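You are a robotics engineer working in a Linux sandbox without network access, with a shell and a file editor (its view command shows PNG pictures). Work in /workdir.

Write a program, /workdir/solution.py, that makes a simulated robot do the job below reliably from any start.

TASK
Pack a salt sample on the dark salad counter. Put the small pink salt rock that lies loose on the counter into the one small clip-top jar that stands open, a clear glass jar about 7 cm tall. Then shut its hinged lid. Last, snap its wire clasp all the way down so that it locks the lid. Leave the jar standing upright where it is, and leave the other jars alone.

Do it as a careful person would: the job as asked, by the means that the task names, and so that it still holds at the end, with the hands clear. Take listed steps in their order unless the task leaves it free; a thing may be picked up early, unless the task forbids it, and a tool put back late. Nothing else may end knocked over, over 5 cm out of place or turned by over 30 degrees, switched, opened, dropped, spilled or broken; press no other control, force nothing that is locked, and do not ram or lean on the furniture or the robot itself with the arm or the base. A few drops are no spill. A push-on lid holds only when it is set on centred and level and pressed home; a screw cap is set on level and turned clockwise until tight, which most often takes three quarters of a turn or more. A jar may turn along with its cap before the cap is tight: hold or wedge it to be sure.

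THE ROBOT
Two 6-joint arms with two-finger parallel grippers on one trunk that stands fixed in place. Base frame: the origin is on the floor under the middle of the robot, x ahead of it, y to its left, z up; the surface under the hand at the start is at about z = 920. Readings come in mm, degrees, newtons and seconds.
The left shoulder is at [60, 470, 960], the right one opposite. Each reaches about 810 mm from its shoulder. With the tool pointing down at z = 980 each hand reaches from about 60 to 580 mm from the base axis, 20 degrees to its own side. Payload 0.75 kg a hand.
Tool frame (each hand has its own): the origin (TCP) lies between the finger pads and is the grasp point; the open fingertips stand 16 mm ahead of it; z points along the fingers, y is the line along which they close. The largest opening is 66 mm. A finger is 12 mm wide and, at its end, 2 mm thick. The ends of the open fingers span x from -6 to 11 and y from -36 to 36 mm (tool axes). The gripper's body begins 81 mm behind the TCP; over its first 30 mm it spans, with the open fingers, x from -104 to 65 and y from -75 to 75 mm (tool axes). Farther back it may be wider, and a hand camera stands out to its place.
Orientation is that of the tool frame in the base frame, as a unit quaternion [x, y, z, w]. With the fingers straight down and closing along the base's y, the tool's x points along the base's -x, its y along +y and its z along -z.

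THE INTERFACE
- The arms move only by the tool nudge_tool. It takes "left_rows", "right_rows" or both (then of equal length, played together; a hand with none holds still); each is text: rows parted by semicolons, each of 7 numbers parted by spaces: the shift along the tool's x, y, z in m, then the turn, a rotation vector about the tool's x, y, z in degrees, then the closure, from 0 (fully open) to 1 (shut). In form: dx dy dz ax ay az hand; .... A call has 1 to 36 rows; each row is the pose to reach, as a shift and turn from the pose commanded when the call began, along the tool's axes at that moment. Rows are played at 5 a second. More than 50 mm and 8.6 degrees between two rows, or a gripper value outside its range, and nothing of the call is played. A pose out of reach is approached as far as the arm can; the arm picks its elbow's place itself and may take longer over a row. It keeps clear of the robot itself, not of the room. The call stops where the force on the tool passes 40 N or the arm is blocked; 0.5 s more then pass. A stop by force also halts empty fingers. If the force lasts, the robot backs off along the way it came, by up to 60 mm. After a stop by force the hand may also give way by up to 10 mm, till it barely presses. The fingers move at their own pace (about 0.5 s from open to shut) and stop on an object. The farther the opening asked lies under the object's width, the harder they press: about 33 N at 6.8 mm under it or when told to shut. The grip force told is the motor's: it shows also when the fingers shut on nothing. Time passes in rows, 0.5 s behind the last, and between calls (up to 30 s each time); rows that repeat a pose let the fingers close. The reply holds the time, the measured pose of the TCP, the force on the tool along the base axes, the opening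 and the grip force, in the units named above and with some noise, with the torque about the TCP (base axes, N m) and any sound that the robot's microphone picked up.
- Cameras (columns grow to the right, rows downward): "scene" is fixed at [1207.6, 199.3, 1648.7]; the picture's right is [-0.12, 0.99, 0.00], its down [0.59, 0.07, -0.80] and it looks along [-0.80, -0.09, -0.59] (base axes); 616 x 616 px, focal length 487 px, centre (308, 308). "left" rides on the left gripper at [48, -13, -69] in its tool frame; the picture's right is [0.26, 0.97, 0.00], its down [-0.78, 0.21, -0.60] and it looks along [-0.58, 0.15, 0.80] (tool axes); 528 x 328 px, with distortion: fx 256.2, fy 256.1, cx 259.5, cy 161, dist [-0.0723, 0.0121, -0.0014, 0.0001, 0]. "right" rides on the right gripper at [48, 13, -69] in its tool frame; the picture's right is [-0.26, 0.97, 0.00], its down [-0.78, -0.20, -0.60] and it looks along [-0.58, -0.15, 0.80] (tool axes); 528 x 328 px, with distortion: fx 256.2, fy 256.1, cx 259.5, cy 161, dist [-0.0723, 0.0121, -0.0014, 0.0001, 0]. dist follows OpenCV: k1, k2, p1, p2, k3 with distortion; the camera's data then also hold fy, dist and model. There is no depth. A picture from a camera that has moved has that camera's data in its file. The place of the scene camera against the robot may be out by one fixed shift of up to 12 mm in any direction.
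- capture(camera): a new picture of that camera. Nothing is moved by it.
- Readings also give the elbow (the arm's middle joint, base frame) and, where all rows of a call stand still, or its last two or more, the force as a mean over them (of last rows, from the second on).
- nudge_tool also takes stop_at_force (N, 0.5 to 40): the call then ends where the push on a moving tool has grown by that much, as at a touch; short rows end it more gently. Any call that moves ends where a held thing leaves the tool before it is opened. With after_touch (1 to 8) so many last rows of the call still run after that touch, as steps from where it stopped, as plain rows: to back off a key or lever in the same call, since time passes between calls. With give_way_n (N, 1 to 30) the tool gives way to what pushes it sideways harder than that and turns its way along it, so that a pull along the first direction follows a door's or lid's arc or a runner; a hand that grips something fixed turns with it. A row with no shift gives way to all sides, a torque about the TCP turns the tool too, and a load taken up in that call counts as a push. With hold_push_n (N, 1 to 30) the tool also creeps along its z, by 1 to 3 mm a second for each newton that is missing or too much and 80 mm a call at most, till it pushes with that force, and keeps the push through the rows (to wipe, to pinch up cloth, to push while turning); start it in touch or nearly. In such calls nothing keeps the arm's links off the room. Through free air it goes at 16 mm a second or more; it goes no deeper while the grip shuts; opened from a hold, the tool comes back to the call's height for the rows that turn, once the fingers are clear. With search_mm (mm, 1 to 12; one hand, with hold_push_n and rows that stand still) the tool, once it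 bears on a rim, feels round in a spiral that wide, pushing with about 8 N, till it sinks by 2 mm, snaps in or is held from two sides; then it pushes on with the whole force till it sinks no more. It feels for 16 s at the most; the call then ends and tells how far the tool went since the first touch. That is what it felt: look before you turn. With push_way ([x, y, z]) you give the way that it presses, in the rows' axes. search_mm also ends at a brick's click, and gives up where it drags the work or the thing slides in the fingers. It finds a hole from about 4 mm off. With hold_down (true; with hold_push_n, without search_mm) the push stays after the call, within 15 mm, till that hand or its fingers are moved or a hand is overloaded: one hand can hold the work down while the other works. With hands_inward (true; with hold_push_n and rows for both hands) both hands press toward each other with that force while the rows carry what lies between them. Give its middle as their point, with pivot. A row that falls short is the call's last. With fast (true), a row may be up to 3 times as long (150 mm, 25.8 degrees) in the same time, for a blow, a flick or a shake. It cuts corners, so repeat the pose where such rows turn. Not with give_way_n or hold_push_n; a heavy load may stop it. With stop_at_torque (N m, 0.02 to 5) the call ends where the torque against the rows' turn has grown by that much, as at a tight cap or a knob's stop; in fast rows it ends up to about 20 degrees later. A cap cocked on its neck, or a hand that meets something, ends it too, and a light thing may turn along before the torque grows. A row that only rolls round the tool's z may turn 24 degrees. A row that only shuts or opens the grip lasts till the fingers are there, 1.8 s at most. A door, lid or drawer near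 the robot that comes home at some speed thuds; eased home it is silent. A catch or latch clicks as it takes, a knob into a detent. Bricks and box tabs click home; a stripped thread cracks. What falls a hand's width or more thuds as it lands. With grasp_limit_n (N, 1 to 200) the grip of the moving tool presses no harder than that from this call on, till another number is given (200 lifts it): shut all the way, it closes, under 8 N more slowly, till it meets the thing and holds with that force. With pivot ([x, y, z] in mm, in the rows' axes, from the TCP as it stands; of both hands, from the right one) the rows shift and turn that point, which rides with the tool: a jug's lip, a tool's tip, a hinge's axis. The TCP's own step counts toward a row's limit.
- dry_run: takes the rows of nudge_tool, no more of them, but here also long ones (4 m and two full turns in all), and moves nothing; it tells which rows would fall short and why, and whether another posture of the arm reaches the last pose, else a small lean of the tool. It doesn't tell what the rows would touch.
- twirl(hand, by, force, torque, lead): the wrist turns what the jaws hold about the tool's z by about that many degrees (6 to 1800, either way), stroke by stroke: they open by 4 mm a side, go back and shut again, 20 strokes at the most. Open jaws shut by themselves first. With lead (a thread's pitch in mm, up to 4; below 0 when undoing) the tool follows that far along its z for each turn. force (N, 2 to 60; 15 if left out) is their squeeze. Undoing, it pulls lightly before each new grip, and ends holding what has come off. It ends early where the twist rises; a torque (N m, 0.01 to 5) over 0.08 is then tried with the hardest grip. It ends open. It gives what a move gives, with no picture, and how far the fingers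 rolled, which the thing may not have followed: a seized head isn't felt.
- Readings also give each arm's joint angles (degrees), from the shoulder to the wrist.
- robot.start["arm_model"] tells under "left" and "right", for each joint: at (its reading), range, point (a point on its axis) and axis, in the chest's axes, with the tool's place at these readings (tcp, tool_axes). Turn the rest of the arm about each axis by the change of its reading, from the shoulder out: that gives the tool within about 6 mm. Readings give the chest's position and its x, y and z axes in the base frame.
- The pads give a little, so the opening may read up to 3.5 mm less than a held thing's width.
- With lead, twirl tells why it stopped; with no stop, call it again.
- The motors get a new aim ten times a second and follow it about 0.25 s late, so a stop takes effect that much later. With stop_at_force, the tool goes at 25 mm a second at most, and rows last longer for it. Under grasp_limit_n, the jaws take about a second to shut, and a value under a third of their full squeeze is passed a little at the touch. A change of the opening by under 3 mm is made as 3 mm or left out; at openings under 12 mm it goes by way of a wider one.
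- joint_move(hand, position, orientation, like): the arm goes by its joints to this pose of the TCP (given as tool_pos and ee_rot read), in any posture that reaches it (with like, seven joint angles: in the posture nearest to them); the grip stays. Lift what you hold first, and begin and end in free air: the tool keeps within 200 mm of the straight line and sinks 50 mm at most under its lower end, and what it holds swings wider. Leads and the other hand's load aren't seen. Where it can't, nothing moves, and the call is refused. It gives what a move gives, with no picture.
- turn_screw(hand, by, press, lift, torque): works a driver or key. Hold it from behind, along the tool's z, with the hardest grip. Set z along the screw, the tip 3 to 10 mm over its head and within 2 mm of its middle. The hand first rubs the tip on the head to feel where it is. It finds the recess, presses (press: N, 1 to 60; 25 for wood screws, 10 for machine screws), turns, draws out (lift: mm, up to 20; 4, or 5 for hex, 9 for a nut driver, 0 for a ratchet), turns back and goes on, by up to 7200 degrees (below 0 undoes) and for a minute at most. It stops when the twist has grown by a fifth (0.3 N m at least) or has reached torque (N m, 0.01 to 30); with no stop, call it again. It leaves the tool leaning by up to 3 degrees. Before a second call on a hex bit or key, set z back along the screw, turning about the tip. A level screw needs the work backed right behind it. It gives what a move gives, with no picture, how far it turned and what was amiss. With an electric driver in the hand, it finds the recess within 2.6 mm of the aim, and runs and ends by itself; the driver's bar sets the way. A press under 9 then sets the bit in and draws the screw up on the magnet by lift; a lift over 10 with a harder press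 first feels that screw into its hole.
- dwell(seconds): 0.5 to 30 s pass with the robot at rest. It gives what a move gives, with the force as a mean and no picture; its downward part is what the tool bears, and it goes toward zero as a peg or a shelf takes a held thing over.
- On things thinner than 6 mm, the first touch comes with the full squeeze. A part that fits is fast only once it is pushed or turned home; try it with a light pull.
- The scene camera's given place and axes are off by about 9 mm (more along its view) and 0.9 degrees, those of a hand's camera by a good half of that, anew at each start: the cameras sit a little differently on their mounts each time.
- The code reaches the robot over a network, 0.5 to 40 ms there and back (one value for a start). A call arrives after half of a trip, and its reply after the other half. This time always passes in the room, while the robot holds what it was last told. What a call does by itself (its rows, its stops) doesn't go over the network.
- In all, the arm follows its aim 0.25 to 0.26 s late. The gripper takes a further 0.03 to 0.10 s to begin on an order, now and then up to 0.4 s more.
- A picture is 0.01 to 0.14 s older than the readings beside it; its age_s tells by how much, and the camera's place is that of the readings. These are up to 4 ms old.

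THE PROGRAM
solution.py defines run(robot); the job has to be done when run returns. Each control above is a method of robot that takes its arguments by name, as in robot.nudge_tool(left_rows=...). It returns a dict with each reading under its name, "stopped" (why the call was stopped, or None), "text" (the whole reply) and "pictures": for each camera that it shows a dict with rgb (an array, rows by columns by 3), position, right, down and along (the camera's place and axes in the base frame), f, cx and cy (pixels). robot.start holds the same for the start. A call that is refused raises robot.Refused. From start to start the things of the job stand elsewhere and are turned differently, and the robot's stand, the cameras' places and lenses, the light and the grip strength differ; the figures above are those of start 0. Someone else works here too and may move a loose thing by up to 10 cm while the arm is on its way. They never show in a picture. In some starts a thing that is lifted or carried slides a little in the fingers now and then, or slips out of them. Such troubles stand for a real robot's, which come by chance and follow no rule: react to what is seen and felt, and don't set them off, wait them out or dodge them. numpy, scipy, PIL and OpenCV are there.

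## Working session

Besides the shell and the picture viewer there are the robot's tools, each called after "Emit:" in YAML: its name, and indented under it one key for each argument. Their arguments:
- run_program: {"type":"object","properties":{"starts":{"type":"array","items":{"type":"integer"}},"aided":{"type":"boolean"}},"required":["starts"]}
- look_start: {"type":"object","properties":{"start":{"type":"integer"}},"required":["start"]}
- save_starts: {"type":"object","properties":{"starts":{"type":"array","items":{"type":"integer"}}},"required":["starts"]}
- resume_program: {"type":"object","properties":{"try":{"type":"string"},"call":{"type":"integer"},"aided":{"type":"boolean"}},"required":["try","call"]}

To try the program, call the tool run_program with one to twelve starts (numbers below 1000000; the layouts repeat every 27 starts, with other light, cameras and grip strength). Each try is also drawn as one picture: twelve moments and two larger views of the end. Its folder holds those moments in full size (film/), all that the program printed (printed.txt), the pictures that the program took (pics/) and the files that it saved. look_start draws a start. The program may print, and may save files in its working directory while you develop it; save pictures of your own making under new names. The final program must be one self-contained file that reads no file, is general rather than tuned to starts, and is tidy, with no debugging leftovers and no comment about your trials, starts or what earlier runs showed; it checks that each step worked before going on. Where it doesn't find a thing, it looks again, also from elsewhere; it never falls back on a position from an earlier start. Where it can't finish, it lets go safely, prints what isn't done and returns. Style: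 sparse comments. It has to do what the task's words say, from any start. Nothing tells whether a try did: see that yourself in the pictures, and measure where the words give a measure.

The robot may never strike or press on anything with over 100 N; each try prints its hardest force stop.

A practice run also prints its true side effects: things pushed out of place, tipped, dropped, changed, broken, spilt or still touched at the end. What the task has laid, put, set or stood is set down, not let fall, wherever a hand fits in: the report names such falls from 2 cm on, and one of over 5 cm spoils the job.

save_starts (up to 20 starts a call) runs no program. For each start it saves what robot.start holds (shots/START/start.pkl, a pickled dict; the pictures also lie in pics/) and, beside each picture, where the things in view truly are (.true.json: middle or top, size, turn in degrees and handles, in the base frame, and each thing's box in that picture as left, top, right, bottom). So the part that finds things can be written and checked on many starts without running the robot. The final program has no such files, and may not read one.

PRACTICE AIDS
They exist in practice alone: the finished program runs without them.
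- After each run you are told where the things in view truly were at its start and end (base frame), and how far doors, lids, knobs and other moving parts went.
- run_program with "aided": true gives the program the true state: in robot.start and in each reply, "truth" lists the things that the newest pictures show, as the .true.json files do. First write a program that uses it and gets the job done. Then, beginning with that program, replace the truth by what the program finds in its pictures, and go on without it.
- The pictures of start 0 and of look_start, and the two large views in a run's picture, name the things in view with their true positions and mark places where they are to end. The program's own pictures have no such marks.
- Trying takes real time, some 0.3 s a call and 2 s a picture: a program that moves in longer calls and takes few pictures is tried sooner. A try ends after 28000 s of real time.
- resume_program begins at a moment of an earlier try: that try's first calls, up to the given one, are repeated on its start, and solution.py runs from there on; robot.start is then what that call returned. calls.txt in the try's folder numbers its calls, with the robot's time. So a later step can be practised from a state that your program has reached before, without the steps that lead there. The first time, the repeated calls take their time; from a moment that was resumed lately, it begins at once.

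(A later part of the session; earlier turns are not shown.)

```bash
cd /workdir && wc -l dev/src/*.py && cat dev/build.sh && ls runs | tail -20
```

```text
  110 dev/src/1_geometry.py
  337 dev/src/2_vision.py
  119 dev/src/3_belief.py
  242 dev/src/4_arm.py
  309 dev/src/5_cell.py
  482 dev/src/6_job.py
 1599 total
cd /workdir
if [ "$1" = debug ]; then cat dev/src/*.py dev/debug.py > solution.py; else cat dev/src/*.py | grep -v '#DBG' > solution.py; fi
python -c "import ast;ast.parse(open('/workdir/solution.py').read())"
031_start1003
031_start10111
031_start20345
031_start2217
031_start3341
031_start38
031_start4470
031_start5512
031_start6689
031_start7754
031_start8830
031_start9968
039_start23
039_start2777
039_start38
039_start39
040_start12
040_start23
040_start2777
040_start39
```

```bash
cd /workdir && cat dev/src/6_job.py
```

```text
GRASP_DEPTH = 3.5
ROCK_PLAIN, ROCK_FAINT = .42, .25
HIGHEST_RELEASE = 66.
CLASP_RAISED, CLASP_SQUEEZABLE, CLASP_CATCHABLE = 15., 34., 58.
SQUEEZES = [(11, 70), (16, 72), (20, 68)]


def leanings(arm, place, leans, sides, roll_step=30):
    """Tool axes that lean away from the arm's shoulder or to the side of that, with their leans."""
    outward = heading(place - arm.shoulder)
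    for lean, side, roll in product(leans, sides, range(-180, 180, roll_step)):
        if lean or not side:
            yield lean, pointing(outward + side, lean, side + roll)


class Job(Cell):
    """The three steps of the task."""

    def __init__(self, robot):
        super().__init__(robot)
        self.to_do = ['the salt rock is not in the jar', 'the lid is not shut', 'the clasp is not locked',
                      'the hands are not clear']
        self.taken_from = None
        self.squeezes = 0

    def persist(self, step, tries):
        """Repeat a step until it reports that it is done."""
        for _ in range(tries):
            try:
                if step():
                    return
            except (Setback, self.robot.Refused) as setback:
                print(f'trying again: {setback}')
                self.back_off()
        raise Failure('it did not work in repeated tries')

    def plan_grasp(self, arm, place):
        def finish(pose):
            fingers = np.vstack([at(backed(pose, back), finger_points(56)) for back in (0, 25, 50)])
            clear = self.room(fingers + 10 * UP)
            if fingers[:, 2].min() - self.belief.foot[2] > 3 and clear > 3:
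                return max(10 - clear, 0) / 2, pose

        options = []
        for lean, axes in leanings(arm, place, (0, 8, 16, 24, 30, 36, 40, 44, 48, 52, 56, 60, 64), range(-60, 61, 12), 12):
            if abs(axes[2, 1]) < .15:
                pose = place + axes[:, 2] * GRASP_DEPTH, axes
                options.append((lean / 15 + 8 * abs(axes[2, 1]), arm, [backed(pose, 50), pose], partial(finish, pose)))
        return self.choose(options)

    def plan_release(self, arm, width):
        """The pose at which the fingers hold the rock deepest in the jar's mouth and can still open."""
        fingers = finger_points(width + 5.5)

        def finish(axes):
            near = np.vstack([fingers[fingers[:, 2] > -40], HELD_ROCK]) @ axes.T
            entries = grid(np.arange(-6, 7, 2), np.arange(-6, 7, 2), [JAR_HEIGHT])
            tips = entries[:, None] + np.arange(-21, 24, 1.5)[:, None] * axes[:, 2]
            free = np.logical_and.accumulate(wall_distance(tips[:, :, None] + near).min(2) > .7, 1).sum(1)
            entry = np.argmax(free - norm(entries[:, :2]) / 20)
            pose = tips[entry, max(free[entry] - 1, 0)], axes
            hand = np.vstack([at(backed(pose, back), fingers) for back in (0, 25, 50)])
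            if pose[0][2] < HIGHEST_RELEASE and lid_distance(hand, self.lid).min() > 6:
                return max(pose[0][2] - 59, 0) / 2, pose

        options = []
        for lean, axes in leanings(arm, self.belief.foot, (0, 8, 16, 22, 28, 34, 40, 45), (0, -35, 35)):
            mouth = self.belief.foot + UP * JAR_HEIGHT, axes
            options.append((lean / 10 + 5 * abs(axes[2, 1]), arm, [backed(mouth, 40), backed(mouth, -15)],
                            partial(finish, rz(-self.belief.yaw) @ axes)))
        return self.choose(options)

    def choose_rock_arm(self):
        """The arm to pick the rock with, preferably one that also reaches into the jar."""
        costs = [self.plan_grasp(arm, self.belief.rock)[0] + min(self.plan_release(arm, 27)[0], 9) for arm in self.arms]
        if min(costs) == np.inf:
            raise Failure('neither hand can take the salt rock where it lies')
        return self.arms[int(np.argmin(costs))]

    def pick(self):
        arm = self.choose_rock_arm()
        if arm is not self.arm or len(arm.sightings) < 3:
            self.look_at_jar(arm)
            if not self.look_at_rock(arm):
                raise Setback('the rock is no longer there')
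        axes = None
        for _ in range(4):
            expected = self.belief.rock
            if axes is None:
                plan = self.plan_grasp(arm, expected)[2]
                if plan is None:
                    raise Setback('this hand cannot take the rock there')
                axes = plan[1]
            self.travel(arm, backed((expected, axes), 50 - GRASP_DEPTH))
            if not self.sight_rock(arm, arm.view()):
                raise Setback('the rock is not under the hand')
            moved = norm(self.belief.rock - expected)
            if moved < 8:
                break
            if moved > 15:
                axes = None
        pose = backed((self.belief.rock, axes), -GRASP_DEPTH)
        arm.grip(56, rest=0)
        arm.settle(pose, 1.5)
        arm.grip(22, rest=1, rows=5)
        if not self.still_holding(arm):
            raise Setback('the fingers missed the rock')
        arm.holding, self.taken_from = True, pose
        arm.glide(backed(pose, 50))

    @staticmethod
    def release(arm, pose):
        """Open in the jar's mouth and close again, a little higher each time that the rock is still there."""
        held = arm.width
        for back in (0, 4, 8, 14):
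            if back:
                arm.glide(backed(pose, back), 4.)
            arm.grip(held + 6.5 + back / 2, rest=3)
            arm.grip(held - 8, rest=3)
            if arm.width < held - 6:
                arm.holding = False
                break
        arm.glide(backed(pose, 55))

    def set_down(self, arm, pose):
        self.travel(arm, backed(pose, 50))
        arm.glide(raised(pose, -1), 6.)
        arm.grip(54, rows=4)
        arm.holding, self.taken_from = False, None
        arm.glide(backed(pose, 50))

    def is_free(self, spot):
        """Whether some view has shown bare counter at this spot and on the way there from the rock."""
        start, spot = self.belief.rock - ROCK_RADIUS * UP, spot - ROCK_RADIUS * UP
        way = np.linspace(spot, start, 40)
        patch = spot + grid(np.arange(-30, 31, 6), np.arange(-30, 31, 6), [0])
        way, patch = (points[norm(points - start) > 45] for points in (way, patch))
        return any((~view.is_bare(patch)).sum() < 4 and (~view.is_bare(way)).sum() < 4 for view in self.views)

    def hand_on(self, arm):
        """Set the rock down on the bare counter where the other hand can take it."""
        other, rock = self.arms[arm is self.arms[0]], self.belief.rock
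        spots = rock + grid(np.arange(-300, 61, 20), np.arange(-500, 501, 20), [0])
        costs = np.maximum(norm(spots - arm.shoulder) - 20, norm(spots - other.shoulder)) + norm(spots - rock) / 3
        found = []
        for spot in spots[np.argsort(costs)[:250]]:
            if self.room(spot[None] + 60 * UP) > 50 and self.is_free(spot):
                cost = self.plan_grasp(other, spot)[0]
                if cost < np.inf:
                    own, _, pose = self.plan_grasp(arm, spot)
                    found += [(cost + own + norm(spot - rock) / 100, spot, pose)] * (pose is not None)
            if len(found) == 12:
                break
        if not found:
            raise Failure('no place on the counter is within the reach of both hands')
        _, self.free_spots['rock'], pose = min(found, key=lambda entry: entry[0])
        self.set_down(arm, pose)

    def put_in(self, arm):
        for _ in range(4):
            plan = self.plan_release(arm, arm.width)[2]
            if plan is None:
                return False
            expected = self.belief.foot
            self.travel(arm, backed(self.from_jar(plan), 55))
            if not self.still_holding(arm):
                raise Setback('the rock slipped from the fingers')
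            if not self.confirm_jar(arm):
                self.check_jar(arm)
                self.travel(arm, backed(self.from_jar(plan), 55))
            if norm(self.belief.foot - expected) < 6:
                pose = self.from_jar(plan)
                arm.settle(pose)
                self.release(arm, pose)
                return True
        raise Setback('the jar keeps turning up elsewhere')

    def rock_in_jar(self, looks):
        """How clearly the rock shows inside the jar, from as steep a view as the arm gets."""
        clearest, earlier = 0, []
        while len(earlier) < looks and clearest < ROCK_PLAIN:
            self.check_jar(self.nearest_arm(self.belief.foot) if earlier else self.arm,
                           lambda sight: 25 * (1 + sight[2]), earlier)
            clearest = max(clearest, self.fit.rock_contrast())
            earlier.append(self.fit.view.axes)
        return clearest

    def pack_rock(self):
        if not any(arm.holding for arm in self.arms):
            if self.taken_from and self.rock_in_jar(1) > ROCK_PLAIN:
                return True
            if not self.find_rock():
                if self.rock_in_jar(3) > ROCK_FAINT:
                    return True
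                raise Failure('the salt rock was not found')
            self.pick()
        arm = next(arm for arm in self.arms if arm.holding)
        self.use(arm)
        if not self.put_in(arm):
            self.hand_on(arm)
            return False
        return not arm.holding and self.rock_in_jar(2) > ROCK_PLAIN

    def plan_lid(self):
        """Shut fingers carry the lid over by its top edge, drawing back across it as it turns."""
        angles = np.r_[np.arange(self.lid, 14, -6), 12]
        fingers = finger_points(0)

        def edge(angle, axes, depth):
            depth = np.interp(angle, [40, 65, 125], [0, min(depth, 9), depth])
            return on_lid(angle, np.interp(angle, [40, 60], [58, 67]), 8) + axes[:, 2] * depth, axes

        def beside(angle, axes, depth, gap=None):
            slope = heading([-axes[0, 2], -axes[2, 2]])
            way = ry(-min(angle, slope))[:, 2]
            tips = edge(angle, axes, depth)[0] + np.arange(36, -10, -.7)[:, None] * way
            free = lid_distance(tips[:, None] + fingers @ axes.T, angle).min(1) > (gap or .7)
            drag = 0 if gap else np.interp(angle - slope, [50, 80], [0, 3])
            return tips[max(np.logical_and.accumulate(free).sum() - 1, 0)] - way * drag, axes

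        def finish(axes, depth):
            behind = beside(self.lid, axes, 1.5 * depth, 5.5)
            poses = [raised(backed(behind, 20), 20), behind] + [beside(angle, axes, depth) for angle in angles]
            if all(wall_distance(at(pose, fingers)).min() > 4 for pose in poses):
                return 0, [self.from_jar(pose) for pose in poses]

        options = []
        for arm, depth in product(self.arms, (18, 9)):
            for lean, axes in leanings(arm, self.belief.foot, (0, 10, 20, 28, 35, 42, 49, 56, 62), range(-150, 181, 30)):
                axes = rz(-self.belief.yaw) @ axes
                blunt = np.degrees(np.arcsin(-axes[0, 2])) + 27 * abs(axes[0, 1]) + 15 * abs(axes[0, 0]) - 4 * axes[0, 0]
                cost = max(blunt - 10, 0) ** 2 / 300 + (lean / 30) ** 2 + 3 * axes[1, 2] ** 2 + 2 * (arm is not self.arm)
                poses = [edge(self.lid, axes, 1.5 * depth), edge(80, axes, depth), edge(45, axes, depth), edge(12, axes, depth)]
                options.append((cost + 2 * (depth < 18), arm, [self.from_jar(raised(p, 8)) for p in poses],
                                partial(self.reachable, arm, partial(finish, axes, depth))))
        return self.choose(options)

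    @staticmethod
    def reachable(arm, finish):
        result = finish()
        if result and all(strain(arm.inverse(*pose)) < np.inf for pose in result[1]):
            return result

    def from_the_side(self, sight):
        """The cost of a line of sight for judging the clasp's angle."""
        local = sight @ rz(self.belief.yaw)
        return 8 * max(.6 - abs(local[1]), 0) + 8 * max(local[0] + .05, 0)

    def shut_lid(self):
        _, arm, poses = self.plan_lid()
        if arm is None:
            raise Failure('neither hand reaches behind the lid')
        if not self.ready(arm):
            return self.lid == 0
        arm.grip(0, rest=0)
        self.travel(arm, poses[0])
        arm.settle(poses[1], 2.5)
        arm.glide(poses[2], 5.)
        arm.follow(arm.solve(poses[3:]))
        self.lid = 0
        arm.follow([arm.goal + arm.offsets - [0, lift, 0, 0, 0, 0] for lift in (1, 2, 3.5)])
        self.check_jar(arm, self.from_the_side)
        return self.lid == 0

    def plan_stroke(self):
        """Pinch the clasp by its sides and swing it up about its pivot as far as the arm can follow."""
        clasp = self.clasp

        def finish(poses, swing):
            hand = np.vstack([at(pose, finger_points(width)) for pose in poses for width in (CLASP_WIDTH, 44)])
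            gap = min(wall_distance(hand).min(), lid_distance(hand, 0).min())
            if gap > 2:
                return max(5 - gap, 0) / 2, ([self.from_jar(pose) for pose in poses], swing)

        options = []
        for arm, lean, skew, roll in product(self.arms, range(-10, 66, 5), (0, -8, 8, -15, 15), (0, 180)):
            first = ry(clasp) @ rz(skew) @ ry(-clasp) @ pointing(180, lean, roll)
            along = np.interp(lean, [10, 40], [24, 20])
            poses = []
            for swing in np.linspace(0, clasp - CLASP_RAISED, int(max(clasp - CLASP_RAISED, 0) / 6) + 2):
                axes = ry(-swing) @ first
                poses.append((on_clasp(clasp - swing, along, 3) + axes[:, 2] * (8 + abs(skew) / 6), axes))
                if lean - swing < -22 or strain(arm.inverse(*self.from_jar(poses[-1]))) == np.inf:
                    break
                if swing > 11:
                    whole = [backed(poses[0], 16), *poses, backed(poses[-1], 16)]
                    more = np.ceil(max(clasp - swing - CLASP_SQUEEZABLE + 6, 0) / swing)
                    cost = 1.5 * more + (clasp - swing) / 20 + (skew / 9) ** 2 + 2 * (arm is not self.arm)
                    checked = [self.from_jar(pose) for pose in whole[:1] + whole[1:-2:3] + whole[-2:]]
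                    options.append((cost, arm, checked, partial(finish, whole, swing)))
        return self.choose(options)

    def stroke(self, arm, plan):
        (entry, pinch, *_, away), swing = plan
        arm.grip(44, rest=0)
        self.approach(arm, entry)
        arm.settle(pinch)
        arm.grip(CLASP_WIDTH - 5.5, rows=5)
        if abs(arm.width - CLASP_WIDTH + .5) > 3:
            raise Setback('the fingers missed the clasp')
        (pivot, frame), (tip, axes) = self.from_jar((CLASP_PIVOT, np.eye(3))), arm.pose
        turns = [from_rotvec(-angle * frame[:, 1]) for angle in np.linspace(0, swing, int(swing / 6) + 2)[1:]]
        sink = 1 if arm.reading[2] > STRETCHED else 2.5
        arm.goal, arm.bias = arm.reading, np.zeros(6)
        arm.follow(arm.solve([(pivot + turn @ (tip - pivot) - sink * UP, turn @ axes) for turn in turns]))
        self.clasp -= swing
        arm.grip(44)
        arm.glide(away)

    def plan_draw(self):
        """One fingertip stands on the lid's front while the other closes from under the clasp and so draws it up."""
        tips = [on_clasp(angle, CLASP_LENGTH - 3, 4.7) for angle in np.linspace(self.clasp, CLASP_SQUEEZABLE, 14)]
        point = np.array([np.interp(self.clasp, [75, CLASP_OPEN], [LID_RADIUS - 12, LID_RADIUS - 5]), 0, LID_TOP])
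        openings = np.linspace(min(norm(tips[0] - point) + 12, WIDE), norm(tips[-1] - point) + 2, len(tips))

        def spanning(tip, opening, side, roll, shift=(0, 0, 0)):
            line = tip - point
            tilt = heading([line[0], -line[2]]) + np.degrees(9 / norm(line))
            axes = pointing(180, tilt) @ rx(side) @ rz(roll)
            corner = 4.7 * np.sign(axes[2, 0]) * axes[:, 0]
            return self.from_jar((point + corner + ry(tilt)[:, 0] * opening / 2 + shift, axes))

        def finish(entry, poses, away):
            return 0, (self.from_jar((point, np.eye(3)))[0], entry, poses, away, openings)

        options = []
        for arm, side, roll in product(self.arms, range(-64, 65, 4), (-90, 90)) if self.clasp > 45 else ():
            entry = [spanning(tips[0], openings[0], side, roll, (x, 0, z)) for x, z in ((24, 10), (22, -2), (9, -1), (5, 3), (0, 3))]
            poses = [spanning(tip, opening, side, roll) for tip, opening in zip(tips, openings)]
            away = spanning(tips[-1], openings[-1], side, roll, (14, 0, 14))
            cost = self.clasp / 10 + (side / 40) ** 2 + 2 * (arm is not self.arm)
            options.append((cost, arm, [*entry[:2], *poses[::3], away], partial(finish, entry, poses, away)))
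        return self.choose(options)

    def draw_up(self, arm, plan):
        point, entry, poses, away, openings = plan
        arm.grip(openings[0], rest=0)
        self.approach(arm, entry[0])
        arm.settle(entry[1])
        arm.follow(arm.solve([pose for a, b in zip(entry[1:], entry[2:]) for pose in between(a, b, 3.)]))
        arm.follow([arm.yielding(poses[0], point, -UP * force) for force in (0, 1.5, 3)], rest=0)
        arm.follow([arm.yielding(pose, point, -3 * UP) for pose in poses[1:]], openings[-1])
        self.clasp = CLASP_SQUEEZABLE
        arm.follow([arm.yielding(poses[-1], point, -UP * force) for force in (2, 1, 0)], openings[-1] + 5)
        arm.glide(away, 5.)

    def plan_squeeze(self):
        """One fingertip stands on the lid while the other closes on the raised clasp."""
        contact = SQUEEZES[min(self.squeezes, len(SQUEEZES) - 1)][1]
        fingers = finger_points(WIDE - 2)

        def finish(axes, across, stand):
            for x in np.arange(stand, 20, 1.5):
                point = np.array([x, 0, LID_TOP + 4.7 * abs(axes[2, 0])])
                pose = point + across * (WIDE - 2) / 2, axes
                hand = np.vstack([at(backed(pose, back), fingers) for back in (0, 6, 12)])
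                height = LID_TOP + (44 - x) * across[2] / across[0]
                overlap = (on_clasp(self.clasp, CLASP_LENGTH, 3) - point) @ np.cross(across, [0, 1, 0])
                if clasp_distance(hand, self.clasp).min() > 5 and height < 75 and overlap > 2 + self.clasp / 12:
                    return ((height - contact) / 3) ** 2 + max(x - 4, 0) / 5, (point, across, axes)

        options = []
        for arm, tilt, side, roll in product(self.arms, range(10, 37, 3), range(-64, 65, 8), (-90, 90)):
            axes, across = pointing(180, tilt) @ rx(side) @ rz(roll), ry(tilt)[:, 0]
            stand = np.clip(44 - (LID_TOP - contact) / np.tan(np.radians(tilt)), -8, 12)
            poses = [(np.array([stand, 0, LID_TOP]) + across * half, axes) for half in (34, 14)]
            poses = [self.from_jar(pose) for pose in [backed(poses[0], 16), *poses]]
            cost = .4 * (self.clasp - CLASP_SQUEEZABLE) + (side / 30) ** 2 + 2 * (arm is not self.arm)
            options.append((cost, arm, poses, partial(finish, axes, across, stand)))
        return self.choose(options)

    def approach(self, arm, pose):
        """Come down on a pose close to the jar from a little above it."""
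        q = arm.solve([pose])[0]
        self.travel(arm, arm.forward(q - [0, 4, 0, 0, 0, 0]))
        arm.follow([q - [0, lift, 0, 0, 0, 0] for lift in (3, 2, 1, .3, 0)])

    @staticmethod
    def withdraw(arm):
        arm.follow([arm.goal + arm.offsets - [0, lift, 0, 0, 0, 0] for lift in (1, 2.5, 4)])

    def squeeze(self, arm, plan):
        """Snap the raised clasp home while one finger holds the lid down."""
        press = SQUEEZES[min(self.squeezes, len(SQUEEZES) - 1)][0]
        point, axes = self.from_jar((plan[0], plan[2]))
        across = rz(self.belief.yaw) @ plan[1]
        home = (44 - plan[0][0]) / plan[1][0]

        def pose(opening):
            return point + across * max(opening / 2, home - 2 - opening / 2), axes

        def pressing(openings, forces):
            return [arm.yielding(pose(w), point, -UP * f) for w, f in np.broadcast(openings, forces)]

        wide, borne = WIDE - 2, 5
        arm.clicked = False
        arm.grip(wide, rest=0)
        self.approach(arm, backed(pose(wide), 16))
        arm.settle(backed(pose(wide), 4))
        arm.follow(arm.solve([backed(pose(wide), 2)]) + pressing(wide, [0, 2, borne]), rest=0)
        self.squeezes += 1
        arm.play(pressing(np.linspace(wide, home + 4, 9)[1:], borne), opening=home + 4, rest=0)
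        self.clasp = 3
        for _ in range(6):
            if arm.clicked or arm.width < max(home - 16, 22):
                break
            try:
                arm.play(pressing(arm.width, np.linspace(borne, press, 4)[1:]), rest=0)
                arm.play(pressing(arm.width - np.array([2, 4]), press), opening=arm.width - 8, rest=2)
                borne, press = press, min(press + 3, 22)
            except ForceStop:
                borne, press = 0, press - 2
        arm.opening, free = arm.width, min(max(arm.width, home) + 12, WIDE)
        arm.play(pressing(np.linspace(arm.width, free, 4), borne * np.array([1, .8, .5, .2])), opening=free)
        arm.glide(backed(pose(free), 16), 5.)

    def choose_clasp_move(self):
        """The most promising way to bring the clasp on from where it is, as (move, arm, plan)."""
        choices = []
        if self.clasp < CLASP_CATCHABLE:
            cost, arm, plan = self.plan_squeeze()
            choices.append((cost - 3, self.squeeze, arm, plan))
        if self.clasp > CLASP_SQUEEZABLE or not choices[0][2]:
            for move, planner in ((self.stroke, self.plan_stroke), (self.draw_up, self.plan_draw)):
                cost, arm, plan = planner()
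                choices.append((cost, move, arm, plan))
        cost, *choice = min(choices, key=lambda entry: entry[0])
        if cost == np.inf:
            raise Setback('neither hand can work the clasp where the jar stands')
        return choice

    def lock_clasp(self):
        """Done once the clasp is seen home after a click, or after every squeeze has left it there."""
        if self.lid:
            self.shut_lid()
            return False
        try:
            move, arm, plan = self.choose_clasp_move()
            if not self.ready(arm, self.from_the_side):
                return False
            move(arm, plan)
            self.withdraw(arm)
        except Setback as setback:
            print(f'trying again: {setback}')
            self.back_off()
        clicked = self.arm.clicked
        self.check_jar(self.arm, self.from_the_side)
        return self.lid == 0 and (self.clasp < 4 if clicked else self.clasp < 1.5 and self.squeezes >= len(SQUEEZES))

    def work(self):
        for arm in self.arms:
            arm.take_over()
        self.persist(lambda: self.find_jar() or True, 3)
        self.persist(self.pack_rock, 10)
        self.to_do.pop(0)
        self.free_spots.pop('rock', None)
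        self.persist(self.shut_lid, 6)
        self.to_do.pop(0)
        self.persist(self.lock_clasp, 16)
        self.to_do.pop(0)
        self.persist(lambda: self.park(self.arm) or True, 3)

    def give_up(self):
        """Put a held rock back where it lay and get the hand clear."""
        arm = self.arm
        self.back_off()
        try:
            if arm and arm.holding:
                self.set_down(arm, self.taken_from)
            if arm:
                self.park(arm)
        except (Setback, self.robot.Refused) as setback:
            print(f'while letting go: {setback}')


def run(robot):
    job = Job(robot)
    try:
        job.work()
    except Failure as failure:
        job.give_up()
        print(f'Not finished, {failure}: ' + ', '.join(job.to_do) + '.')
```

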